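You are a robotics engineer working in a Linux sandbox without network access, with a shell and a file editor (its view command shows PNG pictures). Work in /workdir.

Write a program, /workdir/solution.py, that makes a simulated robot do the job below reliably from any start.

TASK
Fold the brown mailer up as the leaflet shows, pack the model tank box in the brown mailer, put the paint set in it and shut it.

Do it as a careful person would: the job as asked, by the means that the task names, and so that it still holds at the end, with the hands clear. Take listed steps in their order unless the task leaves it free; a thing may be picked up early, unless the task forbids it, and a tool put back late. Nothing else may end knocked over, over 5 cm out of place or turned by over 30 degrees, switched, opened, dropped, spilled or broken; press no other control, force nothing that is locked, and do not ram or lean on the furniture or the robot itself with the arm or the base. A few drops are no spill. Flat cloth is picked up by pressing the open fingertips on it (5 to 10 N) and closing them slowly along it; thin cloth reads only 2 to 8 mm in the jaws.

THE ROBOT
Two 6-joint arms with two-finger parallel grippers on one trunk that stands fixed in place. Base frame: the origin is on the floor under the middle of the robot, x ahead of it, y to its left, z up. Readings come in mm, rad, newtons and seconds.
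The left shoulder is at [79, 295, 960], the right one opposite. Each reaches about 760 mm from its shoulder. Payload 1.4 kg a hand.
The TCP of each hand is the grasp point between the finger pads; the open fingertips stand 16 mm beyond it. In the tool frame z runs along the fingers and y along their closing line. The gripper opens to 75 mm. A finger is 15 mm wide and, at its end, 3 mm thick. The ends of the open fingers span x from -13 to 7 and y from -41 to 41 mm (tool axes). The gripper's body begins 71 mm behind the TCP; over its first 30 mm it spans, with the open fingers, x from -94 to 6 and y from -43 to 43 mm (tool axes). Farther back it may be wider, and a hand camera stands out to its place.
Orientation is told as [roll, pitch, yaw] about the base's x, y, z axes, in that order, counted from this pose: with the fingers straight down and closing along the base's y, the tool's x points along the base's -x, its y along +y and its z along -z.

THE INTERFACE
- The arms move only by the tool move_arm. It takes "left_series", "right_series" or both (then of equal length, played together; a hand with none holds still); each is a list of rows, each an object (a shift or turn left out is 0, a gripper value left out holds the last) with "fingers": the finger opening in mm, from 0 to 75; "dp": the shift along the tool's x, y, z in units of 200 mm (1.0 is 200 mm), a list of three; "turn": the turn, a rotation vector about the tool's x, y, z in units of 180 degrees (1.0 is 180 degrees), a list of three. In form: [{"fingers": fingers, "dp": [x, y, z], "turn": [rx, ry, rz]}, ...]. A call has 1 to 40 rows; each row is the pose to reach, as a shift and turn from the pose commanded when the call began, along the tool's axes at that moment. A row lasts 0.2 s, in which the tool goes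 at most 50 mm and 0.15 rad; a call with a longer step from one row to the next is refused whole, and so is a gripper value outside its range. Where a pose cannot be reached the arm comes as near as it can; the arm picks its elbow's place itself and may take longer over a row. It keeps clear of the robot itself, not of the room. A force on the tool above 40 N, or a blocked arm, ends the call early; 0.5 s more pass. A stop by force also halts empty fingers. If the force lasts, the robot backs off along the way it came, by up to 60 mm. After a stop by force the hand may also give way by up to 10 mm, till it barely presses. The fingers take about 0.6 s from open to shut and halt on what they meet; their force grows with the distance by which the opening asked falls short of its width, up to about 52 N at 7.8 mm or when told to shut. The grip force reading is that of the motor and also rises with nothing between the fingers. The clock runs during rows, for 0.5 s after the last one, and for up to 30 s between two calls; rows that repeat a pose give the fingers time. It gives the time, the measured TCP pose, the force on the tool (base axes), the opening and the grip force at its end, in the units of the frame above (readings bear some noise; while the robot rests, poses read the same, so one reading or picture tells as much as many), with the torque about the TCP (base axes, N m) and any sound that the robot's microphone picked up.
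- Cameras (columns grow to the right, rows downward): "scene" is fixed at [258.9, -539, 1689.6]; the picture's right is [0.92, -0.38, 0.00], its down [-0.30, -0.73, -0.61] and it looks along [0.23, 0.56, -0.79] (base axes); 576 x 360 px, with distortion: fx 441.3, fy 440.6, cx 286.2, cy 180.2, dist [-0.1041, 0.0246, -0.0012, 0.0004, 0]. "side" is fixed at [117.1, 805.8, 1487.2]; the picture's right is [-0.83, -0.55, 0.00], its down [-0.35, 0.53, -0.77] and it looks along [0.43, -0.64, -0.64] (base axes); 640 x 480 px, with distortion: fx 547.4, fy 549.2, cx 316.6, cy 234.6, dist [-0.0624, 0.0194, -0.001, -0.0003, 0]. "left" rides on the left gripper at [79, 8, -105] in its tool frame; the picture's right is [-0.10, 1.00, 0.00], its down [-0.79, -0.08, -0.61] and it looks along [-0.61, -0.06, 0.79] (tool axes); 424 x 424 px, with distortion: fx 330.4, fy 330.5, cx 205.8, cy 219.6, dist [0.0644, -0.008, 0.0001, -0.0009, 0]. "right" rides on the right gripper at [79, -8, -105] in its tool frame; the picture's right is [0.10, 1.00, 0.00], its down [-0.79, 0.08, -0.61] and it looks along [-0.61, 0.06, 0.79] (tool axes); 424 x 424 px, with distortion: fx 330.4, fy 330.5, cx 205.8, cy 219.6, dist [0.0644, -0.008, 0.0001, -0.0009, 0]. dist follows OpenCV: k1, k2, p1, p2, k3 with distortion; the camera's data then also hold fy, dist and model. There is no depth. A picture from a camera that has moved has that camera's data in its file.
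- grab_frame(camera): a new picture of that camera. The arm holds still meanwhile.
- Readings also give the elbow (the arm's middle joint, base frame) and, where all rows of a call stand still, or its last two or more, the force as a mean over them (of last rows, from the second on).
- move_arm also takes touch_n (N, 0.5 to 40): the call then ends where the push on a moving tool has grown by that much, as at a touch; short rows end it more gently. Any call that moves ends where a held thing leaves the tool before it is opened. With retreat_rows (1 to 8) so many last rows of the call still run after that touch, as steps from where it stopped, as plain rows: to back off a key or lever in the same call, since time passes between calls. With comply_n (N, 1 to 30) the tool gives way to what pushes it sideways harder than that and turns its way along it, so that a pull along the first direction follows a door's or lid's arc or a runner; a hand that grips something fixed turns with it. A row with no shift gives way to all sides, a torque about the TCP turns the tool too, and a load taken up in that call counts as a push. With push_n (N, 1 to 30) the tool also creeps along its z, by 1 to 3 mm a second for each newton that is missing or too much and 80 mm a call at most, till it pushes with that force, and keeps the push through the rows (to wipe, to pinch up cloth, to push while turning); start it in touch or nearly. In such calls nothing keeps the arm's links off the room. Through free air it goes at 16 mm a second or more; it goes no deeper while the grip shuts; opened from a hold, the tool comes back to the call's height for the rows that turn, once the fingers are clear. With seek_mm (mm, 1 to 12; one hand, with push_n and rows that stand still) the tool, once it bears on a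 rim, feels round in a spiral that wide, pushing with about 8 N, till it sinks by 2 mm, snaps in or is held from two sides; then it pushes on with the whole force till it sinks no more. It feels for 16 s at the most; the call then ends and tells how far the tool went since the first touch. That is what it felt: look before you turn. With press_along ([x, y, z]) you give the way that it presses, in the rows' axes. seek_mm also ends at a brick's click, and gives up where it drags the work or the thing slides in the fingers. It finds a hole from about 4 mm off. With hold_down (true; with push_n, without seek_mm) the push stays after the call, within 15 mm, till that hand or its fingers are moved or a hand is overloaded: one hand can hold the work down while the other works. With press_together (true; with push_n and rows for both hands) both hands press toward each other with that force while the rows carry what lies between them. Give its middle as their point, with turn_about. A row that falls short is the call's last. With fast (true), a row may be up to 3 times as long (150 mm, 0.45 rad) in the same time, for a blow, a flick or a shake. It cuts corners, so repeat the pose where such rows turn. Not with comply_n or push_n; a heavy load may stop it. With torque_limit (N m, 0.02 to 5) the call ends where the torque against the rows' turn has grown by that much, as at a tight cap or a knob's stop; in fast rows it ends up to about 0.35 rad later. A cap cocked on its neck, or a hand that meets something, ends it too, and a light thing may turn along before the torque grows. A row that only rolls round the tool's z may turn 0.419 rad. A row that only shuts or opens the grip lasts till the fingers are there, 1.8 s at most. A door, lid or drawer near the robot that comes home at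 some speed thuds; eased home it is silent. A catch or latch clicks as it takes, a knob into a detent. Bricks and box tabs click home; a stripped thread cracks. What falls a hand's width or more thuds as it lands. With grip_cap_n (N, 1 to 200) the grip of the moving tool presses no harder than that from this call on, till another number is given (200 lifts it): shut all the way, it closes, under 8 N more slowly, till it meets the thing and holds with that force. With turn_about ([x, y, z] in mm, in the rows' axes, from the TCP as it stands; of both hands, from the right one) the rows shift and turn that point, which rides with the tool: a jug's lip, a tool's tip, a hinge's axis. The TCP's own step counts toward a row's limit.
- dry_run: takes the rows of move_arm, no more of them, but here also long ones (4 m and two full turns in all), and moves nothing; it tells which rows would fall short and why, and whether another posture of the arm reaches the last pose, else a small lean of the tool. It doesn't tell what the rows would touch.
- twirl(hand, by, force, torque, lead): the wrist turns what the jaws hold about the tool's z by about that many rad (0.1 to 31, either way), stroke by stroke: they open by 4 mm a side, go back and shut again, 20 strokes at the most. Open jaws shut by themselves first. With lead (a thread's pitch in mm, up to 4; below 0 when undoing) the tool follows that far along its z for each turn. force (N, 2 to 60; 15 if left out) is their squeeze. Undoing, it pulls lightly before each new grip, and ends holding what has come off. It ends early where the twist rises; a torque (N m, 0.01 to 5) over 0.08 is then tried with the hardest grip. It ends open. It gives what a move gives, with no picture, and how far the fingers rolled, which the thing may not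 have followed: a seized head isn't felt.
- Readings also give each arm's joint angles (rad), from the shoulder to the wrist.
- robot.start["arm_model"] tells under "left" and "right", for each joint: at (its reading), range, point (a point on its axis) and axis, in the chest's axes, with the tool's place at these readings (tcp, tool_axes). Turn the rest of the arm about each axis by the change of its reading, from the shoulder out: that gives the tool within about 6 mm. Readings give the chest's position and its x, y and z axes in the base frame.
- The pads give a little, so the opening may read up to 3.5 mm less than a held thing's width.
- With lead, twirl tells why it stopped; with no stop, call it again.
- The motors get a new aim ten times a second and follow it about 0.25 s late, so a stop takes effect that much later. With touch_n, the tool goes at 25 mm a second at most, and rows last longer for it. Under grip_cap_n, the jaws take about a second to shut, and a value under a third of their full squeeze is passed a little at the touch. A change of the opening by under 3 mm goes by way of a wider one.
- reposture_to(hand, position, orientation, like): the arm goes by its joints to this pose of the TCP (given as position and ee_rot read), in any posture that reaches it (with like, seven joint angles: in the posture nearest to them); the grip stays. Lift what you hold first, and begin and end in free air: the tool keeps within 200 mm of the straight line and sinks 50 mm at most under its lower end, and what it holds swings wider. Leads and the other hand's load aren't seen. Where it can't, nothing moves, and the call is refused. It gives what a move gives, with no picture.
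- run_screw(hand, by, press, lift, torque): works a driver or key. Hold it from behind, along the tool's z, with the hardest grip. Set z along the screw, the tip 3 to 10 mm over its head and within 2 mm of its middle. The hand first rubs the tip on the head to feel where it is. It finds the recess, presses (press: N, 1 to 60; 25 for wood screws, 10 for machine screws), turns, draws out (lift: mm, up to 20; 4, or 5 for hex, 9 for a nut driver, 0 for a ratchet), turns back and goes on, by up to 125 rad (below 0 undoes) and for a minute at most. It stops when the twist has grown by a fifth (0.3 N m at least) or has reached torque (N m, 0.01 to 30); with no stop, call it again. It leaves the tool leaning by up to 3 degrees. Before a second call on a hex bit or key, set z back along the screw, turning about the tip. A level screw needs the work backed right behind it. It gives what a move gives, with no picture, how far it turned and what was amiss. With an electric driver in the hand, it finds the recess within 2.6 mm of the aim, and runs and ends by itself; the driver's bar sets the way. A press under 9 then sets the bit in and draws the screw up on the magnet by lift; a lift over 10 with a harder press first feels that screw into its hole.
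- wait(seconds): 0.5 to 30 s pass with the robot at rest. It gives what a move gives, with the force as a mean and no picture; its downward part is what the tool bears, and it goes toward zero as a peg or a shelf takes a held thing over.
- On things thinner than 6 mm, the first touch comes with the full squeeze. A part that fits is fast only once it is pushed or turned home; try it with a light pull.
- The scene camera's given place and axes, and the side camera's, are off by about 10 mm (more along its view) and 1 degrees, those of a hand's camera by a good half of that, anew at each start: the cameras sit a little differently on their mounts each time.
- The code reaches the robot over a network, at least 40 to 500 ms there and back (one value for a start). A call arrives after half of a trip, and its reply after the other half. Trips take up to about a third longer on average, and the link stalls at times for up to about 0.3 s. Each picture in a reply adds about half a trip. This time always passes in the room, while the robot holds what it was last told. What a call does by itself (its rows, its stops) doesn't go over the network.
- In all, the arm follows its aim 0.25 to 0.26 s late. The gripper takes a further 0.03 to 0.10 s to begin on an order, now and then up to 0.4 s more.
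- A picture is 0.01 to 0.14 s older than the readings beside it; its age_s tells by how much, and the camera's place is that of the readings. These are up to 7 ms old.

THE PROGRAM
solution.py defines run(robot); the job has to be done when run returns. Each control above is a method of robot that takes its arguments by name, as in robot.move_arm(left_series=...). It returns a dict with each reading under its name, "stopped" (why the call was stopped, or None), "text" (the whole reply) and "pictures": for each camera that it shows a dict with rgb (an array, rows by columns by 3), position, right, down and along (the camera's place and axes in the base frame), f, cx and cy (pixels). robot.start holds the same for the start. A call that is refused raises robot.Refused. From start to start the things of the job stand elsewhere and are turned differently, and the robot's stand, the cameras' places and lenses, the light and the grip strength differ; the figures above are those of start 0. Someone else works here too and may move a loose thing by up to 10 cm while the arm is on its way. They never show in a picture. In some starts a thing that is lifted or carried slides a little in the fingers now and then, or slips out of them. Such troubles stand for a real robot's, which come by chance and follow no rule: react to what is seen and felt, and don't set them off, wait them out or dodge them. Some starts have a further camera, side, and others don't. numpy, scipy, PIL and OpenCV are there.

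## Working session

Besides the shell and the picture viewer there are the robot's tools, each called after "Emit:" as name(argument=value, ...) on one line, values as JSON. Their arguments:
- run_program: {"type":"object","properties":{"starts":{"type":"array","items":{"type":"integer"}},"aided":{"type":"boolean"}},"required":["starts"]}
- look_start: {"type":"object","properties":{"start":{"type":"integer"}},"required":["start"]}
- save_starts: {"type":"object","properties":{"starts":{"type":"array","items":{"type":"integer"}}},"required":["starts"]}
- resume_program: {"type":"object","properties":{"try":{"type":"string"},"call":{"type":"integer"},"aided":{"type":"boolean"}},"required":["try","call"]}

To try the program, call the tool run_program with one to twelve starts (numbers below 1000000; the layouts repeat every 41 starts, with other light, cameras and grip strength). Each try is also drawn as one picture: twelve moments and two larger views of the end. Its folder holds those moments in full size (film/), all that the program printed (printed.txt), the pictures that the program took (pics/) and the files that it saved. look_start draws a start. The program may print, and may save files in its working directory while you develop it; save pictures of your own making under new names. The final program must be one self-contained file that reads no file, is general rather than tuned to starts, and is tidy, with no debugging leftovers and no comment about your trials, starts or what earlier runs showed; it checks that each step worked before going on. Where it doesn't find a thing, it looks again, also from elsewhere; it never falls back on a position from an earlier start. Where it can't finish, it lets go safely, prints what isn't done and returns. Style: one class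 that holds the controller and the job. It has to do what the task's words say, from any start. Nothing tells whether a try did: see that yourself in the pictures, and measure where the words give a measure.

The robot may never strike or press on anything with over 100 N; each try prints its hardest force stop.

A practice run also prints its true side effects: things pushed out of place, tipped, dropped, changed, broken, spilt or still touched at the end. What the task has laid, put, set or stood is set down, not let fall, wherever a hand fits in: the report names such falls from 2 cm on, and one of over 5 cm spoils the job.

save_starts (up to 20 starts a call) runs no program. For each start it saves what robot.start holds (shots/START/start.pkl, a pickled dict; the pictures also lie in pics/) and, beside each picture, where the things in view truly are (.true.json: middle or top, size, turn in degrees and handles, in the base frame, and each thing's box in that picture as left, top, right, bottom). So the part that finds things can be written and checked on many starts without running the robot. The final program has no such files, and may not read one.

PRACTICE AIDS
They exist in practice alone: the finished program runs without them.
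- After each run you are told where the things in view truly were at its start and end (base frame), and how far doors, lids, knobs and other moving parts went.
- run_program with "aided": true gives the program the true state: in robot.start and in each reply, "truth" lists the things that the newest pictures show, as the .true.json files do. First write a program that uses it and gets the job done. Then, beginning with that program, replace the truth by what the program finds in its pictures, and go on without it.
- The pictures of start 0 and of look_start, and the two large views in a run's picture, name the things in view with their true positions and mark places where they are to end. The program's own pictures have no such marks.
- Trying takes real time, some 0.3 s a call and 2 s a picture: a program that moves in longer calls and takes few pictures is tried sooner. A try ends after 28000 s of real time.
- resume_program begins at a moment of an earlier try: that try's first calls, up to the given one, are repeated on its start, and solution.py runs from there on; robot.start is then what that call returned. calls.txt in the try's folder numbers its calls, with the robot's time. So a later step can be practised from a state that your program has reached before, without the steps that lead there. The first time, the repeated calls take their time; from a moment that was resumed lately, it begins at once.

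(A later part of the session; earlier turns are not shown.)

```bash
cd /workdir; cat src/e_look.py src/f_pack.py src/f_shut.py
```

```text
    # ------------------------------------------------------------------ looking

    def within_reach(self, hand, spot):
        """The spot, raised or drawn towards the middle of the hand's range until the arm is at ease there."""
        way = np.array([350, -SIDE[hand] * 170, max(880, spot.pose[2, 3])]) - spot.pose[:3, 3]
        best = (-np.inf, spot)
        for shift in [part * way + rise * Z for rise in (0, 45) for part in np.linspace(0, 1, 9)]:
            nearer = spot._replace(pose=frame(position=shift) @ spot.pose)
            joints, margin = self.solve(hand, nearer.pose)
            ease = min(300 * (margin - 0.15), self.gaps(hand, joints, spot.opening)[1:3].min() - 30)
            if ease > 0:
                return nearer
            best = max(best, (ease, nearer), key=lambda option: option[0])
        return best[1]

    def fit_or_keep(self, shot, *how, least=0.38, **more):
        """Fits the model to the picture, but leaves it as it was unless the picture bears the result out."""
        kept = self.state.copy(), self.spread.copy()
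        if self.fit(shot, *how, **more) > least:
            return True
        self.state, self.spread = kept
        return False

    def check(self, shot, *folds):
        """Measures the mailer anew; the named folds may have gone anywhere, the others may have crept from their known angles."""
        self.place(self.box(), 8)
        for panel, degrees in zip(self.panels[1:], self.known):
            fast = panel.name.split()[0] in self.latched and not panel.name.endswith("wing")
            self.expect(panel.name, degrees, 1 if fast or abs(degrees) < 5 else 4)
        courses, least = [COURSES[name] for name in folds], 0.52 if "closure" in folds else 0.38
        if not (self.fit_or_keep(shot, (30, 18, 10, 6), courses, least=least)
                or self.fit_or_keep(shot, (18, 10, 6), courses, self.search([shot], 70), least=least)):
            return False
        for course in courses:
            self.known[[self.index[name] - 1 for name in course]] = [self.fold(name) for name in course]
        return True

    def look(self, hand, *folds, high=False):
        """Measures the mailer from the hand's side; if it is not there, searches the table and looks again."""
        shots = []
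        for lofty in (high, True, high):
            if shots:
                self.place(self.search(shots + [self.snap(camera) for camera in self.cameras]), 20)
            point, tilt = ((165, -40, 225), (0, 33, 10)) if lofty else ((120, -20, 110), (0, 10, 10))
            off = (np.degrees(self.state[POSE][2]) + 270) % 360 - 180
            base = self.side(hand, frame(turn(Z, np.clip(off, -40, 40) * (abs(off) < 50) - 90), self.box()[:3, 3]))
            self.travel(**{hand: self.within_reach(hand, self.spot(base, point, self.tilted(*tilt), 75))})
            shots.append(self.snap(hand))
            if self.check(shots[-1], *folds):
                return shots[-1]
        raise Trouble("the mailer is not to be seen")

    def calibrate(self):
        """Each hand looks at the flat blank from several postures, which gives its joint zeros and its camera's mount."""
        base = frame(turn(Z, -90), np.clip(self.box()[:3, 3], (340, -60, TABLE), (440, 80, TABLE)))
        views = [((110, 0, 120), 0, 10, 15), ((95, -10, 90), -80, 15, 15), ((110, 20, 80), 0, 35, -25),
                 ((110, 0, 90), -45, 5, 35), ((100, 30, 110), 30, 30, 25)]
        shots = []
        for n, (point, *angles) in enumerate(views):
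            self.travel(**{hand: self.within_reach(hand, self.spot(self.side(hand, base), point, self.tilted(*angles), 75))
                           for hand in HANDS})
            for hand in HANDS:
                shot = self.snap(hand)
                self.learn_fingertips(shot)
                if (n > 1 and self.fit_or_keep(shot, (20, 12, 6))
                        or self.fit_or_keep(shot, (25, 15, 8, 5), start=self.search([shot], 100 if n == 0 else 45))):
                    shots.append(shot)
        if min(sum(shot["camera"] == hand for shot in shots) for hand in HANDS) < 4:
            raise Trouble("the hands' cameras do not agree on the blank")
        return shots

    def view(self, hand, point):
        base = self.facing(hand, point)
        spots = [self.spot(base, (75 + 4 * (pitch - 12), 0, 115), self.tilted(0, pitch), 75) for pitch in (12, 20, 4, 28, -4, 36, -12)]
        self.travel(**{hand: self.within_reach(hand, max(spots, key=lambda spot: min(0.05, self.ease(hand, [spot]))))})
        return self.snap(hand)

    def likely_places(self, name):
        """Where to look for the thing: where it was last seen, where the fixed cameras see it, and all over the table."""
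        if name in self.things:
            yield self.things[name][:3, 3]
        for camera in self.cameras:
            pose = self.see_thing(self.snap(camera), name)[0]
            if pose is not None:
                yield pose[:3, 3]
        for ahead, aside in ((150, 280), (380, 200), (150, 60), (400, 0)):
            yield np.array([self.edge + ahead, self.lane - SIDE[PACKER[name]] * aside, TABLE])

    def find_thing(self, name):
        """Measures the thing on the table from close by."""
        for place in self.likely_places(name):
            for _ in range(2):
                pose, misfit = self.see_thing(self.view(PACKER[name], place), name)
                if pose is None:
                    break
                self.things[name] = pose
                if misfit < 1.6 and np.linalg.norm(pose[:3, 3] - place) < 60:
                    return
                place = pose[:3, 3]
        raise Trouble(f"the {name} is not to be seen")

    # ------------------------------------------------------------------ the contents

    def facing(self, hand, point):
        """A frame at the point with u towards the hand's shoulder."""
        way = (self.arms[hand]["points"][0] - point) * SIDE[hand]
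        return self.side(hand, frame(turn(Z, np.degrees(np.arctan2(way[1], way[0]))), point))

    def ease_at(self, hand, name, spots):
        """The hand's ease at these spots on the thing, with regard to everything else."""
        pose = self.things.pop(name)
        ease = self.ease(hand, spots, slice(1, None))
        self.things[name] = pose
        return ease

    def choose_grasp(self, hand, name, shift=(0, 0, 0), least=0.0):
        """The frame (u along the thing) and the pitch at which the hand can take it across its middle, if any."""
        options = []
        for pitch in (20, 30, 10, 40):
            for flip in (0, 180):
                base = self.side(hand, frame(position=shift) @ self.things[name] @ frame(turn(Z, flip)))
                spots = [self.spot(base, z * Z, self.tilted(0, pitch), 75, POINT) for z in (4, 50)]
                options.append((self.ease_at(hand, name, spots), base, pitch))
        ease, base, pitch = max(options, key=lambda option: option[0])
        return (base, pitch) if ease > least else None

    def pull_thing(self, hand, name, target):
        """Slides the thing to the target under two fingertips, set as near to its middle as the arm reaches."""
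        pose, size = self.things[name], SIZE[name]
        toward = np.sign(carry(inverse(pose), self.arms[hand]["points"][0]))
        shift = target - pose[:3, 3]

        def spot(way, moved=0, rise=0, push=(0, 0, 0)):
            inset, pitch = way
            base = self.facing(hand, carry(pose, toward * np.maximum(size / 2 - inset, 0) * (1, 1, 0)) + moved * shift)
            return self.spot(base, (size[2] + rise) * Z, self.tilted(0, pitch), 14, POINT, base[:3, :3].T @ push)

        eases = {(inset, pitch): min(0.02, self.ease_at(hand, name, [spot((inset, pitch), *at) for at in ((0, 0), (0, 16), (1, 0))]))
                 for inset in (62, 35, 22, 16) for pitch in (22, 10, 28)}
        way = max(eases, key=eases.get)
        if self.solve(hand, spot(way).pose)[1] < 0.1 and pose[0, 3] > 550:
            return self.rake_thing(hand, name)
        self.travel(**{hand: spot(way, 0, 16)})
        self.settle(hand)
        rise = self.land(hand, spot(way, push=-5 * Z))
        self.move(pace=12, rest=1, **{hand: spot(way, 1, rise, 2.4 * unit(shift) - 5 * Z)})
        self.lift_off(hand)
        self.things[name] = frame(pose[:3, :3], target)

    def rake_thing(self, hand, name):
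        """Draws a far thing nearer with the hand on its side: one fingertip feels for the near face, the other presses on top."""
        pose, size = self.things[name], SIZE[name]
        toward = carry(inverse(pose), self.arms[hand]["points"][0])[:2]
        face = np.abs(toward).argmax()
        base = self.facing(hand, carry(pose, np.r_[np.sign(toward) * (size[:2] / 2 - 20 * (np.arange(2) != face)), 0]))
        out = base[:3, :3].T @ pose[:3, face] * np.sign(toward[face])
        way = 1 if out[1] > 0 else -1

        def spot(pitch, off, z, wider=0, drawn=0, pull=0, press=0):
            gap = (size[2] - 2.5) / (0.95 * polar(pitch)[1]) - 3
            return self.spot(base, off * out + (drawn, 0, z), self.tilted(108 * way, pitch), gap + wider, (2, way * gap / 2, 15.3),
                             (pull, 0, -press))

        pitch = max((36, 40, 44, 48, 52), key=lambda pitch: min(0, self.ease_at(hand, name, [spot(pitch, -4, 8)])))
        self.travel(**{hand: spot(pitch, 16, 30, 6)})
        self.move(pace=8, **{hand: spot(pitch, 14, 9, 6)})
        self.settle(hand)
        self.move(pace=4, rest=1, **{hand: spot(pitch, -4, 9, 6)})
        self.move(pace=4, rest=1, **{hand: [spot(pitch, -4, 9), spot(pitch, -4, 2), spot(pitch, -4, 2, press=3)]})
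        self.move(pace=6, **{hand: [spot(pitch, -4, 2, 0, 15, 1.2, 3), spot(pitch, -4, 2, 0, 110, 1.2, 3)]})
        self.lift_off(hand, 40)
        self.things[name] = frame(position=100 * base[:3, 0]) @ pose

    def pick(self, hand, name, base, pitch):
        length, width, height = SIZE[name]

        def spot(z, opening):
            return self.spot(base, z * Z, self.tilted(0, pitch), opening, POINT)

        self.travel(**{hand: spot(50, 75)})
        self.move(pace=12, **{hand: spot(30, 75)})
        self.settle(hand)
        self.move(pace=8, **{hand: spot(4, 75)})
        self.settle(hand)
        if self.tool(hand)[2, 3] - self.here(hand).pose[2, 3] > 8:
            raise Trouble(f"the {hand} hand came down on the {name}")
        for _ in range(3):
            opening = self.grip(hand, width - 9, cap=22, rest=4)
            if self.reading[hand + "_grip_force"] > 12:
                break
        if abs(opening - width) > 6:
            raise Trouble(f"the {hand} hand missed the {name}")
        held = inverse(spot(4, 0).pose) @ self.things.pop(name)
        corners = [(u * (length - height) / 2, v * (width - height) / 2, height / 2) for u in np.linspace(-1, 1, 5) for v in (-1, 1)]
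        self.load[hand] = np.c_[carry(held, corners), np.full(10, 0.7 * height)]
        self.carried[hand] = Carried(name, held, base, pitch)
        self.move(pace=10, **{hand: spot(45, width - 9)})

    def slide(self, hand):
        """How the tool has to be moved to make up for the thing's having slid between the fingers."""
        name, held = self.carried[hand][:2]
        if abs(self.reading[hand + "_opening"] - SIZE[name][1]) > 6:
            self.unload(hand)
            raise Trouble(f"the {name} slipped out of the {hand} hand")
        pose, misfit = self.fit_block(self.snap(hand), name, self.tool(hand) @ held, [1, 3, 5])
        return held @ inverse(pose) @ self.tool(hand) if misfit < 3.8 else np.eye(4)

    def unload(self, hand):
        self.load[hand] = np.zeros((0, 4))
        del self.carried[hand]

    def put(self, hand, base, point):
        """Lowers the carried thing until it stands at the point, and lets go."""
        name, _, _, pitch = self.carried[hand]
        width, slide = SIZE[name][1], self.slide(hand)

        def spot(z, opening=width - 9, press=0):
            plain = self.spot(base, point + (z + 4) * Z, self.tilted(0, pitch), opening, POINT, -press * Z)
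            return plain._replace(pose=plain.pose @ slide)

        rim = 74 - point[2] if point[2] else 20
        self.travel(**{hand: spot(rim + 10)})
        slide = self.slide(hand)
        self.move(**{hand: spot(rim)})
        self.settle(hand)
        self.move(pace=10, rest=1, **{hand: [spot(8), spot(-3, press=1.5)]})
        if point[2] and self.tool(hand)[2, 3] - self.here(hand).pose[2, 3] > 14:
            self.move(pace=12, **{hand: spot(rim + 10)})
            raise Trouble(f"the {name} does not go down into the mailer")
        self.grip(hand, width + 9, cap=200, rest=2)
        self.unload(hand)
        self.move(pace=12, **{hand: [spot(2, width + 9), spot(rim + 5, width + 9)]})

    # ------------------------------------------------------------------ the lid

    def fold_wing(self, hand):
        """One fingertip sweeps the lid's wing round from behind, the other one backs the lid, and they pinch it flat."""
        base, name, lid = self.side(hand), hand + " wing", self.fold("lid")
        start, rotation = self.fold(name), self.tilted(0, 62)

        def sweeping(degrees, force=0, lean=0, clear=0, shift=(0, 0, 0)):
            point, onward = self.outside(hand, name, np.interp(degrees, (60, 85), (116, 120)), 164,
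                                         clear + 3 * max(0, polar(degrees)[0]), {name: degrees, "lid": lid + lean})
            return self.spot(base, point + shift, rotation, 54, (-2, 27, 15.3), force * onward)

        def pinching(degrees, clear, force=0, opening=None):
            point = self.outside(hand, name, 122, 164, 0, {name: degrees})[0]
            gap = self.outside(hand, "lid", 0, 164, clear, {})[0][1] - point[1]
            return self.spot(base, point, rotation, gap if opening is None else opening, (-2, gap / 2, 15.3), -force * U)

        def backing(u, gap):
            return self.spot(base, self.outside(hand, "lid", u, 164, 2, {})[0], rotation, gap, (-2, -gap / 2, 15.3))

        self.travel(**{hand: sweeping(start, clear=14, shift=(25, 0, 15))})
        self.move(pace=12, **{hand: sweeping(start, clear=14)})
        self.settle(hand)
        self.expect("back", 90, 3)
        sweep = [(10, 0.8, 5), (25, 1.7, 10), (45, 2, 10), (65, 2.4, 7), (85, 2.7, 2)]
        self.move(pace=10, **{hand: [sweeping(start)] + [sweeping(*row) for row in sweep if row[0] > start + 5]})
        self.move(pace=8, rest=1, **{hand: [pinching(*row) for row in ((100, 13, 2.8), (114, 7, 3), (128, 2, 2.7), (143, 1, 2.2), (157, 1, 1.5))]})
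        self.move(cap=24, rest=5, **{hand: pinching(172, 1, 0, 0)})
        if self.reading[hand + "_opening"] < 1.5:
            return self.leave(hand, self.here(hand, base[:3, :3] @ (100, 15, 0)))
        self.move(pace=12, cap=200, **{hand: [backing(32, 30), backing(34, 55), backing(40, 75), backing(115, 75)]})
        self.expect(name, 92, 10)

    def hold_side(self, hand):
        """Pins the mailer to the table by the top of a side wall, near its front end."""
        base, rotation = self.side(hand), self.tilted(0, 54)
        self.travel(**{hand: self.spot(base, (91, -34, 85), rotation, 20, (7, 0, 15))})
        self.move(pace=10, **{hand: self.spot(base, (83, -34, 72), rotation, 20, (7, 0, 15))})
        self.settle(hand)
        self.land(hand, self.spot(base, (83, -34, 64), rotation, 20, (7, 0, 15), -11 * Z))

    def bend_tuck(self, hand):
        """Grips the tuck from above and bends it as far over as the wrist goes."""
        lid, start, towards = self.fold("lid"), self.fold("tuck"), -SIDE[hand] * V

        def spot(degrees, lean=0, force=0, gap=3, opening=0, radius=32):
            crease = self.crease("tuck", towards, self.supposing(lid=lid + lean))
            return self.spot(crease, self.flap(25, radius, degrees, gap / 2)[0], self.tilted(0, 45, degrees - 90), opening,
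                             far_pad(gap), force * np.array([0, -1.3, -1]))

        self.travel(**{hand: spot(start, gap=40, opening=40, radius=75)})
        self.move(pace=12, **{hand: spot(start, gap=40, opening=40)})
        self.settle(hand)
        self.grip(hand, 0, cap=200, rest=3)
        self.check_grip(hand, "the tuck")
        bends = [spot(*row) for row in ((15, -8, 1.2), (30, -18, 2.2), (50, -22, 2.7), (70, -24, 3), (85, -25, 3.3),
                                        (94, -26, 3.5), (100, -26, 3.6), (106, -26, 3.7)) if row[0] > start]
        self.move(pace=10, rest=1, **{hand: [bend for bend in bends if self.solve(hand, bend.pose)[1] > 0.12]})
        self.move(pace=10, **{hand: [spot(80, -14, 1.5), spot(58, -2)]})
        self.grip(hand, 36, rest=2)
        self.move(**{hand: spot(58, -2, gap=36, opening=36, radius=80)})
        self.expect("tuck", 56, 10)

    def shut_lid(self, hand):
        """Presses the tuck under and leads it in behind the front wall, while the other hand braces the back wall.

        An upright lid's stiff crease bears the pressing; a lid that has sprung up is taken down, and up again with its tuck folded.
        """
        base, holder, lid, tuck = self.side(hand), OTHER[hand], self.fold("lid"), min(self.fold("tuck"), 75)

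        def on_tuck(lid, tuck, roll=0, press=0, shut=0, clear=62, along=250, back=91, shift=(0, 0, 0)):
            folds = {"back": back, "lid": lid, "tuck": tuck}
            point = self.outside(hand, "tuck", 5, along, 0, folds)[0]
            behind, onward = self.outside(hand, "lid", 5, 200, 0, folds)
            gap = min(62, clear + max(0, (point - behind) @ onward / -(np.r_[0, polar(roll)] @ onward)))
            push = press * np.cross(U, onward) + shut * onward
            return self.spot(base, point + shift, self.tilted(0, 30, roll), gap, near_pad(gap), push)

        def on_lid(lid, roll, gap, force):
            point, onward = self.outside(hand, "lid", 5, 175, 0, {"back": 91, "lid": lid})
            return self.spot(base, point, self.tilted(0, 30, roll), gap, far_pad(gap), force * onward)

        def bracing(u, clear=0, force=0):
            return self.spot(self.side(holder), (u, 54 + clear, 50), self.tilted(0, 47, 0, -6), 26, near_pad(32), -force * V)

        if lid < 30:
            approach, leaning = (0, 30, 6), [(6, 65, 0, 1.1, 0.4), (19, 75, 0, 2, 0.4), (26, 85, 0, 2.9, 0.2)]
            folding = [(29, 98, 0, 3.6, 0.3, 10), (31, 110, 0, 3.9, 0.9, 4), (33, 121, 4, 3.7, 1.6, 1), (37, 132, 13, 3.4, 2.2, 0),
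                       (52, 132, 27, 3.2, 2.4, 0)]
        else:
            approach, leaning = (0, 0, 22), []
            folding = [(62, 46, 10, 0.7, 0.2), (72, 55, 25, 1.3, 0.3), (76, 70, 35, 2.4, 0), (72, 85, 35, 3.2, -0.7),
                       (60, 97, 28, 3.4, -1.2), (48, 108, 22, 3.5, -1.5, 10), (43, 120, 20, 3.5, -1, 3), (43, 132, 20, 3, 0, 0),
                       (52, 132, 27, 2.5, 0.5, 0)]
        self.travel(**{holder: bracing(135, 9)})
        first = partial(on_tuck, lid, tuck, along=254, back=self.fold("back"))
        self.travel(**{hand: first(shift=approach)})
        self.settle(hand)
        self.move(pace=8, **{hand: [first()] + [on_tuck(max(row[0], lid), *row[1:], along=254) for row in leaning if row[1] > tuck + 4]})
        self.move(pace=20, **{holder: bracing(25, 9)})
        self.move(pace=4, **{holder: bracing(25)})
        self.move(pace=8, cap=12, **{hand: [on_tuck(*row) for row in folding], holder: bracing(25, 0, 1.5)})
        for shut in (2.6, 4.5, 6.5):
            self.move(pace=8, rest=2, **{hand: on_tuck(66, 132, 39, 3.1, shut, 0)})
            if self.tool(hand)[2, 3] - self.here(hand).pose[2, 3] < 5:
                break
        self.move(pace=8, **{hand: [on_lid(69, 30, 39, 2.8), on_lid(73, 20, 46, 2.8), on_lid(77, 10, 54, 3)], holder: bracing(25)})
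        self.move(pace=8, cap=200, rest=1, **{hand: [on_lid(82, 0, 62, 4), on_lid(91, 0, 62, 11)], holder: bracing(25, 9)})
        self.move(pace=20, **{holder: bracing(135, 9), hand: [self.here(hand), self.here(hand, 90 * Z)]})
        # Until a picture shows otherwise, the lid is taken to have sprung up.
        for name, degrees, doubt in (("front", 87, 3), ("back", 91, 2), ("lid", 52, 10), ("tuck", 42, 10)):
            self.expect(name, degrees, doubt)

    def press_lid(self, hand):
        """Presses the lid home near its front edge."""
        lid = self.fold("lid")

        def spot(lid, clear=0, force=0):
            point, onward = self.outside(hand, "lid", 10, 196, clear, {"lid": lid})
            return self.spot(self.side(hand), point, self.tilted(0, 20), 0, POINT, force * onward)

        self.travel(**{hand: spot(lid, 20)})
        self.move(pace=8, **{hand: [spot(lid), spot((lid + 92) / 2, 0, 4), spot(93, 0, 6)]})
        self.move(rest=2, **{hand: spot(93, 0, 14)})
        self.lift_off(hand, 50)
```

```bash
cd /workdir; cat src/g_steps.py src/z_tail.py; cat dev/harness.py dev/mk.py dev/t1.py dev/t2.py dev/go.sh dev/all.py
```

```text
    # ------------------------------------------------------------------ the job, step by step

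    def survey(self):
        """Finds the blank, the table and the two things, and calibrates the hands and cameras."""
        self.restart(slice(None), 0, UNCALIBRATED)
        self.place(frame(position=(400, 0, TABLE)), 100)
        self.park(*HANDS)
        fixed = [self.snap(camera) for camera in self.cameras]
        shots = fixed + [self.snap(hand) for hand in HANDS]
        self.place(self.search(shots), 30)
        self.mark_room(self.table_edge(shots) - 20)
        shots += self.calibrate()
        self.restart(slice(0, 24), self.state[:24], 1e-5)
        for shot in fixed:
            self.fit_or_keep(shot, (10, 6), start=self.search([shot], 70))
        self.restart(slice(24, 36), self.state[24:36], 1e-5)
        self.mark_room(self.table_edge(shots))
        for name in SIZE:
            pose, misfit = min((self.see_thing(shot, name) for shot in shots), key=lambda found: found[1])
            if misfit < 6:
                self.things[name] = pose
        self.park(*HANDS)

    def resting_place(self, name):
        """Where the thing is out of the way of the folding."""
        if name == TANK:
            return np.array([max(self.edge + 130, 320), self.lane + 385, TABLE])
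        ahead, aside = self.things[name][:2, 3]
        return np.array([max(ahead, self.site(0, 358, 60)[0, 3] + 275), min(aside, self.lane - 185), TABLE])

    def in_the_way(self, name):
        """Whether the thing lies where the fingers work, or where the blank will sweep as it is turned."""
        zones = [(14, 225, 55), (20, 302, 35), (14, -225, 55), (140, -185, 55), (-20, -45, 280 if abs(self.spin_left()) > 50 else 0)]
        place = self.things[name][:2, 3] - self.site(0, 358, 60)[:2, 3]
        return any(np.linalg.norm(place - zone[:2]) < zone[2] + np.hypot(*SIZE[name][:2]) / 2 for zone in zones)

    def make_room(self):
        for name, hand in PACKER.items():
            if name in self.things and not self.in_the_way(name):
                continue
            self.find_thing(name)
            for _ in range(3):
                target = self.resting_place(name)
                if self.in_the_way(name) and np.linalg.norm(target - self.things[name][:3, 3]) > 20:
                    self.pull_thing(hand, name, target)
                    self.find_thing(name)
            self.park(hand)

    def spin_left(self):
        return np.degrees(rotvec(self.site(-90, 388, 60)[:3, :3] @ self.box()[:3, :3].T))[2]

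    def lay_out(self):
        """Brings the blank to where both hands reach it, with its lid away from the robot."""
        site = self.site(-90, 388, 60)
        for tried in range(8):
            spin = self.spin_left()
            if max(abs(spin) / 4, np.linalg.norm(self.box()[:3, 3] - site[:3, 3]) / 10) < 1 + tried / 4:
                return self.park(*HANDS)
            target = site
            if abs(spin) > 50:
                aside = np.array([max(335, self.edge + 80), self.lane - 45, TABLE])
                there = np.linalg.norm(self.box()[:3, 3] - aside) < 50
                target = frame(turn(Z, there * np.clip(spin, -50, 50)) @ self.box()[:3, :3], aside)
            self.drag(target)
            hand = "right" if self.lane < 0 else "left"
            self.park(OTHER[hand])
            self.look(hand)
        raise Trouble("the blank does not come round")

    def raise_front(self):
        if self.fold("front") > 45:
            return
        hand = "right" if self.lane < 0 else "left"
        for _ in range(7):
            if self.fold("front") > 17:
                break
            self.pry_front(hand)
            if not self.check(self.snap(hand), "front"):
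                self.look(hand, "front")
        else:
            raise Trouble("the front wall does not stay up")
        self.look(hand, "front")
        self.swing_front(hand, self.site(-100 if hand == "right" else -92, 358, 60))
        self.look(hand, "front")
        self.park(*HANDS)
        if self.fold("front") < 45:
            raise Trouble("the front wall fell back")

    def take_front(self, hand):
        """Takes hold of the front wall; if that is turned too far away, the other hand first turns it back."""
        if min(self.solve(hand, self.on_front(hand, rise=rise).pose)[1] for rise in (0, 75)) < 0.15:
            other = OTHER[hand]
            self.park(hand)
            self.hold_front(other)
            self.carry_to(other, self.site(-90, 372, 65))
            self.drop_front(other)
            self.look(other)
            self.park(other)
        self.hold_front(hand)

    def bring(self, holder, target, *folds):
        """The holder takes the mailer to the target by its front wall and keeps hold of it."""
        self.take_front(holder)
        self.carry_to(holder, target)
        self.look(OTHER[holder], *folds)

    def raise_back(self):
        if self.fold("back") < 20:
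            self.bring("left", self.site(-100, 358, 60))
            self.take_wing()
            self.drop_front("left")
            self.look("left")
            self.lift_back()
            self.look("right", "back")
            if self.fold("back") < 20:
                raise Trouble("the back wall fell back")
        for force in (22, 24.5, 27):
            if self.fold("back") < 82.5:
                self.press_back(force)
                self.look("right", "back")
        if self.fold("back") < 72:
            raise Trouble("the back wall does not stay up")

    def fold_ear(self, hand, wall):
        name = f"{hand} {wall} ear"
        for _ in range(4):
            if self.fold(name) > 74:
                return
            if wall == "front":
                self.stroke_ear(hand, wall, (0, 45, 2, 0), 170)
            elif self.fold(name) < 35:
                self.stroke_ear(hand, wall, (-90, 52, 8, -25), 115)
            else:
                self.stroke_ear(hand, wall, (12, 46, 24, -6), 170)
            self.look(hand, name, *["back"] * (hand == "right"))
        if self.fold(name) <= 74:
            raise Trouble(f"the {name} does not stay in")

    def close_side(self, hand):
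        holder, side = OTHER[hand], hand + " side"
        if hand not in self.clicked or self.fold(hand + " outer") < 78:
            self.latched.discard(hand)
            ears = [f"{hand} back ear", f"{hand} front ear"] * (self.fold(hand + " outer") < 25)
            self.bring(holder, self.site(-90, 372, 65), *ears)
            for name in ears:
                self.fold_ear(hand, name.split()[1])
            for tried in range(3):
                self.clicked.discard(hand)
                if hand == "right":
                    self.nudge_back()
                    self.look(hand, "back")
                self.roll_side(hand)
                self.look(hand, side)
                if hand not in self.clicked and self.fold(hand + " outer") > 78:
                    self.seat_side(hand, 25)
                    self.look(hand, side)
                if self.fold(hand + " outer") > 78 and (hand in self.clicked or tried and self.fold(hand + " top") > 78):
                    break
            else:
                raise Trouble(f"the {side} does not latch")
            self.drop_front(holder)
        self.park(holder)
        self.seat_side(hand, 3)
        self.look(hand, side)
        if self.fold(hand + " outer") < 78:
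            raise Trouble(f"the {side} sprang open")
        self.latched.add(hand)
        for name, degrees in (("outer", 89), ("top", 86), ("inner", 95), ("front ear", 89), ("back ear", 89)):
            self.expect(f"{hand} {name}", degrees, 1)

    def lies_inside(self, name, height):
        """Looks into the mailer from above."""
        hand = PACKER[name]
        self.travel(**{hand: self.within_reach(hand, self.spot(self.side(hand), (45, -8, 150), self.tilted(0, 5, 6), 75))})
        shot, size = self.snap(hand), SIZE[name]
        floor = (np.abs(carry(inverse(self.box()), CELLS)[..., :2]) < (80, 48)).all(-1)
        return self.plan(shot, self.coloured(shot, name), height + size[2])[floor].sum() * CELL ** 2 > 0.12 * size[0] * size[1]

    def packing_site(self, hand, name):
        """The mailer's pose for packing: its side towards the hand, and its lid clear of the arm that reaches for the thing."""
        place, shoulder = self.site(0, 385, 90)[:3, 3], self.arms[hand]["points"][0]
        if name in self.things:
            passing = np.interp(place[0], *np.c_[shoulder, self.things[name][:3, 3]][:2])
            place[1] += SIDE[hand] * np.clip(215 - SIDE[hand] * (place[1] - passing), 0, 70)
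        return self.side(hand, self.facing(hand, place)) @ frame(turn(Z, SIDE[hand] * 8))

    def pack(self, name, height):
        hand = PACKER[name]
        self.park(OTHER[hand])
        if name in self.taken and self.lies_inside(name, height):
            return
        self.take_front(hand)
        self.carry_to(hand, self.packing_site(hand, name))
        self.drop_front(hand)
        self.look(hand)
        for _ in range(6):
            self.find_thing(name)
            grasp = self.choose_grasp(hand, name)
            if grasp:
                break
            place = self.things[name][:3, 3]
            way = (self.resting_place(name) if name == TANK else (440, min(place[1], self.lane - 175), TABLE)) - place
            part = next((part for part in (0.4, 0.6, 0.8) if self.choose_grasp(hand, name, part * way, 0.15)), 1.0)
            self.pull_thing(hand, name, place + part * way)
        else:
            raise Trouble(f"the {name} cannot be taken where it lies")
        self.taken.add(name)
        self.pick(hand, name, *grasp)
        self.put(hand, self.side(hand), np.array([0, 1, height]))
        self.look(hand)
        if not self.lies_inside(name, height):
            raise Trouble(f"the {name} does not lie in the mailer")

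    def close_wing(self, hand):
        holder, name = OTHER[hand], hand + " wing"
        self.park(hand)
        self.bring(holder, self.site(-90 - 8 * SIDE[hand], 378, 62, np.clip(self.lane + 20, 0, 85) * (hand == "right")))
        for _ in range(4):
            self.look(hand, "lid", name, high=True)
            if self.fold(name) > 84:
                break
            self.fold_wing(hand)
        else:
            raise Trouble(f"the {name} does not stay in")
        self.drop_front(holder)
        self.look(hand)

    def shut(self):
        if self.fold("lid") < 30:
            self.park("right")
            self.look("left")
            self.hold_side("left")
            for _ in range(3):
                self.look("right", "lid", "tuck", high=True)
                if self.fold("tuck") > 42:
                    break
                self.bend_tuck("right")
            else:
                raise Trouble("the tuck does not stay bent")
            self.lift_off("left", 25)
        for _ in range(4):
            down = self.fold("lid") > 58
            if down:
                self.press_lid("right")
            else:
                self.shut_lid("right")
            self.look("right", "closure", high=True)
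            if down and self.fold("back") + self.fold("lid") > 168:
                return
        raise Trouble("the lid does not stay down")

    def let_go(self):
        """Sets down what is carried, opens the fingers and takes the hands up and away."""
        for hand in HANDS:
            try:
                if hand in self.carried:
                    self.put(hand, self.carried[hand].origin, np.zeros(3))
                self.leave(hand)
                self.grip(hand, min(75, max(self.opening[hand], self.reading[hand + "_opening"] + 22)), cap=200, rest=2)
                for _ in range(2):
                    if self.gaps(hand, self.joints[hand], self.opening[hand])[:3].min() < 25:
                        self.move(pace=15, **{hand: self.here(hand, 45 * Z)})
            except Trouble as trouble:
                print(f"While letting go: {trouble}")
        for hand in HANDS:
            try:
                self.park(hand)
            except Trouble as trouble:
                print(f"While letting go: {trouble}")

    def attempt(self, title, step, hand, folds):
        """Runs a step; after trouble it lets go, looks at the folds that the step touches, and tries again."""
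        for tried in range(4):
            try:
                if self.carried:
                    raise Trouble("a hand is not free")
                if tried and hand:
                    self.look(hand, *folds, high="closure" in folds)
                    self.park(hand)
                step()
                return True
            except (Trouble, self.robot.Refused) as trouble:
                print(f"Could not {title} yet: {trouble}")
                self.let_go()
        return False

    def run(self):
        steps = [("find the mailer", self.survey, None, []),
                 ("make room", self.make_room, None, []),
                 ("lay the blank out", self.lay_out, "left", []),
                 ("raise the front wall", self.raise_front, "right", ["front"]),
                 ("raise the back wall", self.raise_back, "right", ["front", "back", "right wing"])]
        steps += [(f"close the {hand} side", partial(self.close_side, hand), hand,
                   [f"{hand} side"] + ["front", "back"] * (hand == "right") + [f"{hand} back ear", f"{hand} front ear"])
                  for hand in ("right", "left")]
        steps += [(f"pack the {name}", partial(self.pack, name, height), PACKER[name], [])
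                  for name, height in ((TANK, CARD), (PAINTS, CARD + SIZE[TANK][2]))]
        steps += [(f"fold the {hand} wing", partial(self.close_wing, hand), hand, []) for hand in HANDS]
        steps += [("shut the lid", self.shut, "right", ["closure"])]
        for k, step in enumerate(steps):
            if not self.attempt(*step):
                print("Not done: " + "; ".join(title for title, *_ in steps[k:]) + ".")
                return
        self.let_go()
        print("The mailer is folded, packed and shut.")


def run(robot):
    MailerJob(robot).run()

import pickle,base64,zlib,time,traceback,sys
np.set_printoptions(precision=1,suppress=True,linewidth=220)
TN={'front':'front wall','back':'back wall','lid':'lid','tuck':'tuck flap'}
for _h in HANDS: TN.update({f'{_h} {a}':f'{_h} {b}' for a,b in(('front ear','front ear'),('back ear','back ear'),('outer','outer wall'),('top','wall top'),('inner','inner wall'),('wing','lid wing'))})
def short(n): return ''.join(w[0] for w in n.split()) if ' ' in n else n
READ=[]; SKIP=[]; WATCH={}; LINES=[]
import builtins
if not MOCK:
    def print(*a): LINES.append(' '.join(map(str,a))); open('log.txt','a').write(LINES[-1]+'\n')
class Spy:
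    def __init__(s,robot,n=0): s.r=robot; s.n=n; s.start=robot.start; s.Refused=robot.Refused; s.truth=robot.start.get('truth',[])
    def __getattr__(s,k):
        def f(**kw):
            r=getattr(s.r,k)(**kw); s.n+=1; k=='reposture_to' and print('  reposture',s.n); s.truth=r.get('truth',s.truth); READ.append((s.n,k,{a:b for a,b in r.items() if a not in('pictures','truth')}))
            for l in r['text'].split('\n'):
                if k!='grab_frame' and k!='dry_run' and (not l.startswith(('left_','right_','chest','clock','head','stopped: no','stopped: None')) and 'joints allow' not in l and 'stops so far' not in l and l.strip()): print('  TXT',s.n,l[:200])
            return r
        return f
class Dev(MailerJob):
    log=[]; saves={}; bias=(2,2.5); last={}; cheat=True
    def T(s): return {t['name'].replace('brown mailer ',''):t for t in s.robot.truth}
    def now(s):
        T=s.T(); m=T.get('brown mailer'); v={short(n):T[t]['now'] for n,t in TN.items() if t in T}
        if m: v.update(x=m['centre'][0],y=m['centre'][1],yaw=m['yaw'],tilt=m['tilt'])
        return v
    def st(s,tag='',cam=None,full=False):
        if MOCK: return
        for c in ([cam] if isinstance(cam,str) else cam or []): s.snap(c)
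        v=s.now(); ch={k:x for k,x in v.items() if abs(x-(0 if full else s.last.get(k,0)))>1.4}; s.last.update(ch)
        print(f"[{s.robot.n} t{s.reading['clock']:.0f}]",tag,' '.join(f"{k}={x:.0f}" for k,x in ch.items()))
    def tipstr(s,h):
        B=inverse(s.side(h)); p=carry(B@s.tool(h),TIP); w=carry(B@s.here(h).pose,TIP); f=lambda x:','.join(f'{y:.0f}' for y in x)
        return f"{h[0]}({f(p)}) m({f(p-w)}) F({f(B[:3,:3]@s.reading[h+'_contact_force'])}) g{s.reading[h+'_opening']:.1f}/{s.reading[h+'_grip_force']:.0f}"
    def caller(s):
        return [f for f in traceback.extract_stack()[:-2] if f.name not in('move','land','leave','lift_off','grip','<listcomp>','spot')][-1]
    def move(s,pace=30.0,rest=0,cap=None,**paths):
        c=s.caller(); w=WATCH.get(c.name)
        if MOCK or not w or traceback.extract_stack()[-2].name in('leave','land'): return MailerJob.move(s,pace,rest,cap,**paths)
        paths={h:[p] if isinstance(p,Spot) else p for h,p in paths.items()}; N=max(map(len,paths.values())); step,cam=w
        for k in range(0,N,step):
            MailerJob.move(s,pace,rest if k+step>=N else 0,cap,**{h:p[k:k+step] or p[-1:] for h,p in paths.items()})
            s.st(f"{c.name[:9]}:{c.lineno}.{min(N,k+step)} "+' '.join(s.tipstr(h) for h in paths),cam or next(iter(paths)))
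    def truth_pose(s):
        m=s.T().get('brown mailer'); return m and frame(turn(Z,m['yaw']),m['centre'])
    def fit(s,shot,reaches,courses=(),start=None):
        q=MailerJob.fit(s,shot,reaches,courses,start); T=s.T(); P=s.truth_pose(); names=[n for c in courses for n in c]; st=[f.name for f in traceback.extract_stack()[:-1] if f.name not in('run','attempt','check','fit_or_keep','look','bring')]
        o=f"[{s.robot.n} t{s.reading['clock']:.0f}] {st[-1][:10]} {shot['camera'][0]} q{q*100:.0f}"
        if P is not None:
            e=s.box()[:2,3]-P[:2,3]-s.bias; a=np.degrees(rotvec(s.box()[:3,:3]@P[:3,:3].T))[2]; t=T['brown mailer']['tilt']
            o+=f" e({e[0]:.0f},{e[1]:.0f},{a:.0f})"*int(np.linalg.norm(e)>4 or abs(a)>2)+f" tilt{t}"*int(t>0)
        for p in s.panels[1:]:
            n=p.name; t=T.get(TN[n],{}).get('now')
            if n in names or t is not None and abs(t-s.fold(n))>6 and not n.endswith(('top','inner')): o+=f" {short(n)}={s.fold(n):.0f}"+(f"/{t:.0f}" if t is not None and abs(t-s.fold(n))>2.5 else '')
        if st[-1]!='calibrate' or q<.5: print(o)
        return q
    def mark_room(s,edge):
        MailerJob.mark_room(s,edge); P=s.truth_pose()
        if P is not None: s.bias=s.box()[:2,3]-P[:2,3]
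        print('edge',edge,'box',s.box()[:2,3],np.degrees(s.state[POSE][2]).round(),'bias',np.array(s.bias))
    def search(s,shots,within=None):
        P=MailerJob.search(s,shots,within); within or print('  search',P[:2,3]); return P
    def thing_str(s,name,P,r):
        t=s.T().get(name)
        return f"{name[:5]} r{r:.1f}"+(f" at {P[:2,3].round()}" if P is not None else '')+(f" e{(carry(P,SIZE[name]*Z/2)-t['centre']-np.r_[s.bias,0]).round()} {(np.degrees(np.arctan2(P[1,0],P[0,0]))-t['yaw']+90)%180-90:.0f} tilt{t['tilt']}" if t and P is not None else '')
    def see_thing(s,shot,name,height=0.):
        P,r=MailerJob.see_thing(s,shot,name,height); c=traceback.extract_stack()[-2].name
        if c!='<genexpr>': print(f'[{s.robot.n}]',c,shot['camera'][0],s.thing_str(name,P,r))
        return P,r
    def fit_block(s,shot,name,start,free):
        P,r=MailerJob.fit_block(s,shot,name,start,free)
        if 5 in free: d=inverse(start)@P; print(f'[{s.robot.n}] in hand',d[:3,3],np.degrees(rotvec(d[:3,:3]))[1].round(),s.thing_str(name,P,r))
        return P,r
    def pull_thing(s,hand,name,target): print('  pull',name[:5],target[:2].round()); MailerJob.pull_thing(s,hand,name,target)
    def land(s,h,g):
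        r=MailerJob.land(s,h,g); c=s.caller().name
        if c in('pull_thing','hold_side') and not MOCK: print(f'  land {c} rise{r:.0f}',s.tipstr(h),np.degrees(s.joints[h][[2,3,5]]).round())
        return r
    def let_go(s):
        e=sys.exc_info()[1]
        if e: print('  in',' '.join(f'{f.name}:{f.lineno}' for f in traceback.extract_tb(e.__traceback__)[1:] if f.name not in('move','play','play_rows','send')),*[s.tipstr(h) for h in HANDS]); MOCK or s.st('  truth',HANDS,True)
        MailerJob.let_go(s)
    def attempt(s,title,*a):
        if title in SKIP: return True
        s.save(title); return MailerJob.attempt(s,title,*a)
    def snap(s,camera):
        shot=MailerJob.snap(s,camera); r=s.reading
        s.log.append(dict(n=s.robot.n,camera=camera,shot={k:v for k,v in shot.items() if k in('camera','pose','rgb','focal','centre','dist','joints','opening')},things=dict(s.things),room=(s.edge,s.lane),truth=s.robot.truth,state=s.state.copy(),spread=s.spread.copy(),opening=dict(s.opening),joints=dict(s.joints),read={h:s.read_joints(h) for h in HANDS},bias=s.bias,where=[f.name for f in traceback.extract_stack()[-7:-1]]))
        return shot
    def need(s,ok):
        if not ok: raise Trouble('need')
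    def resync(s):
        if MOCK: return
        for h in HANDS:
            P=s.aim[h]
            if P[2,3]>785 and not s.wrench[h].any() and s.opening[h]>30:
                s.reading=s.robot.reposture_to(hand=h,position=P[:3,3].tolist(),orientation=Rotation.from_matrix(P[:3,:3]@DOWN).as_euler('xyz').tolist(),like=s.reading[h+'_joint angles'])
    def save(s,tag):
        s.saves[tag]=(s.robot.n,pickle.dumps({k:v for k,v in s.__dict__.items() if k not in('robot','reading','panels','marks','index','log')})); print('==',tag,s.robot.n)
def run(robot):
    d=Dev(Spy(robot)); t=time.time()
    if STATE: d.__dict__.update(pickle.loads(zlib.decompress(base64.b64decode(STATE)))); d.robot.n=CALL; d.resync()
    try: script(d)
    finally:
        if not MOCK: d.st('end',None,True); pickle.dump(d.saves,open('saves.pkl','wb')); pickle.dump(READ,open('read.pkl','wb')); pickle.dump((d.log,robot.start.get('arm_model')),open('log.pkl','wb')); builtins.print(LINES[-2][:150],'troubles',sum(l.startswith('Could') for l in LINES))
"mk.py script [run tag] -> solution.py"
import sys,glob,pickle,zlib,base64
src=''.join(open(f).read() for f in sorted(glob.glob('/workdir/src/[a-y]_*.py')))
if sys.argv[1]=='final': open('/workdir/solution.py','w').write(src+open('/workdir/src/z_tail.py').read()); sys.exit()
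st='STATE=None;CALL=0'
if len(sys.argv)>2:
    d=glob.glob(f'/workdir/runs/{sys.argv[2]}*')[0]; n,b=pickle.load(open(d+'/saves.pkl','rb'))[sys.argv[3]]; st=f"STATE={base64.b64encode(zlib.compress(b))!r};CALL={n}"; print('resume',d,n)
open('/workdir/solution.py','w').write(src+'\nMOCK=False;'+st+'\n'+open('/workdir/dev/harness.py').read()+open('/workdir/dev/common.py').read()+open(f'/workdir/dev/{sys.argv[1]}.py').read())
WATCH.update(shut_lid=(9,'right'))
def script(d): d.run()
def script(d):
    d.attempt("pack the model tank box", partial(d.pack, TANK, CARD), "left", [])
    d.let_go()
cd /workdir; python dev/mk.py "$@" && python dev/mock.py 2>&1| cut -c1-130 | grep -E "Could|While|Not done|packed and|pull [mp]|  in |Error|File|cannot|room-|room1?[0-9] |ARM-|ARM1?[0-9] |J.:[0-9] |BODY [a-z]*:-"
"mock on many layouts"
import pickle,sys,subprocess,os,re,collections,numpy as np
from concurrent.futures import ThreadPoolExecutor
L=pickle.load(open('/workdir/dev/lay.pkl','rb')); R=pickle.load(open('/workdir/dev/edges.pkl','rb'))
def go(k):
    M,_,T,P=L[k]; f=lambda t:(*t['centre'][:2],t['yaw']); e=min((180,230,280,330),key=lambda x:abs(x+4-R[k][0]))
    o=subprocess.run(['python','/workdir/dev/mock.py'],env=dict(os.environ,CFG=str((*f(M),e,f(T),f(P))),OMP_NUM_THREADS='1',OPENBLAS_NUM_THREADS='1'),capture_output=True,text=True); o=o.stdout+o.stderr; open(f'/tmp/mock{k}.txt','w').write(o); W={}
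    for l in o.split('\n'):
        if re.search('Could|While|Not done|Error|  in ',l): W.setdefault(l[:110],'')
        if l.startswith(('pick','pull_thing')): l=re.sub('room-[23] ','',l)
        for m in re.findall(r'room-\d+|room[0-7] |ARM-\d+|ARM\d |J.:[0-3] ',l): W[l.split(':')[0]+' '+l.split()[1]+' '+re.sub(r'-?\d+ ?$','',m)]=re.search(r'-?\d+ ?$',m)[0].strip()
    return f"{k} ({M['centre'][0]:.0f},{M['centre'][1]:.0f},{M['yaw']:.0f}) e{e} pulls{o.count('  pull ')} "+'; '.join(a+b for a,b in W.items())[:420]
for s in ThreadPoolExecutor(2).map(go,[int(k) for k in sys.argv[1:]] or range(41)): print(s,flush=True)
```

```bash
cd /workdir; python dev/mk.py t1; time python dev/all.py 0 6 9 14 18 21 29 38 39 5 16 26
```

```text
0 (451,-37,-124) e280 pulls1 rake_thing r room-2
6 (359,-21,-83) e180 pulls1 pull_thing l room-1
9 (456,76,-101) e330 pulls2 rake_thing r room-2
14 (458,8,-67) e330 pulls3 rake_thing r room-2
18 (483,-31,14) e230 pulls2 rake_thing r room-2
21 (466,30,14) e230 pulls2 
29 (502,38,67) e330 pulls2 rake_thing r room-2
38 (396,11,150) e180 pulls3 
39 (486,66,-101) e280 pulls2 hold_down l room6; press_back l room6; rake_thing r room-2
5 (470,-118,-70) e230 pulls1 hold_down l room-0; press_back l room-0
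16 (387,73,-100) e180 pulls2 
26 (336,17,-71) e180 pulls2 roll_side l room6
real	2m4.967s
user	3m51.050s
sys	0m0.737s
```

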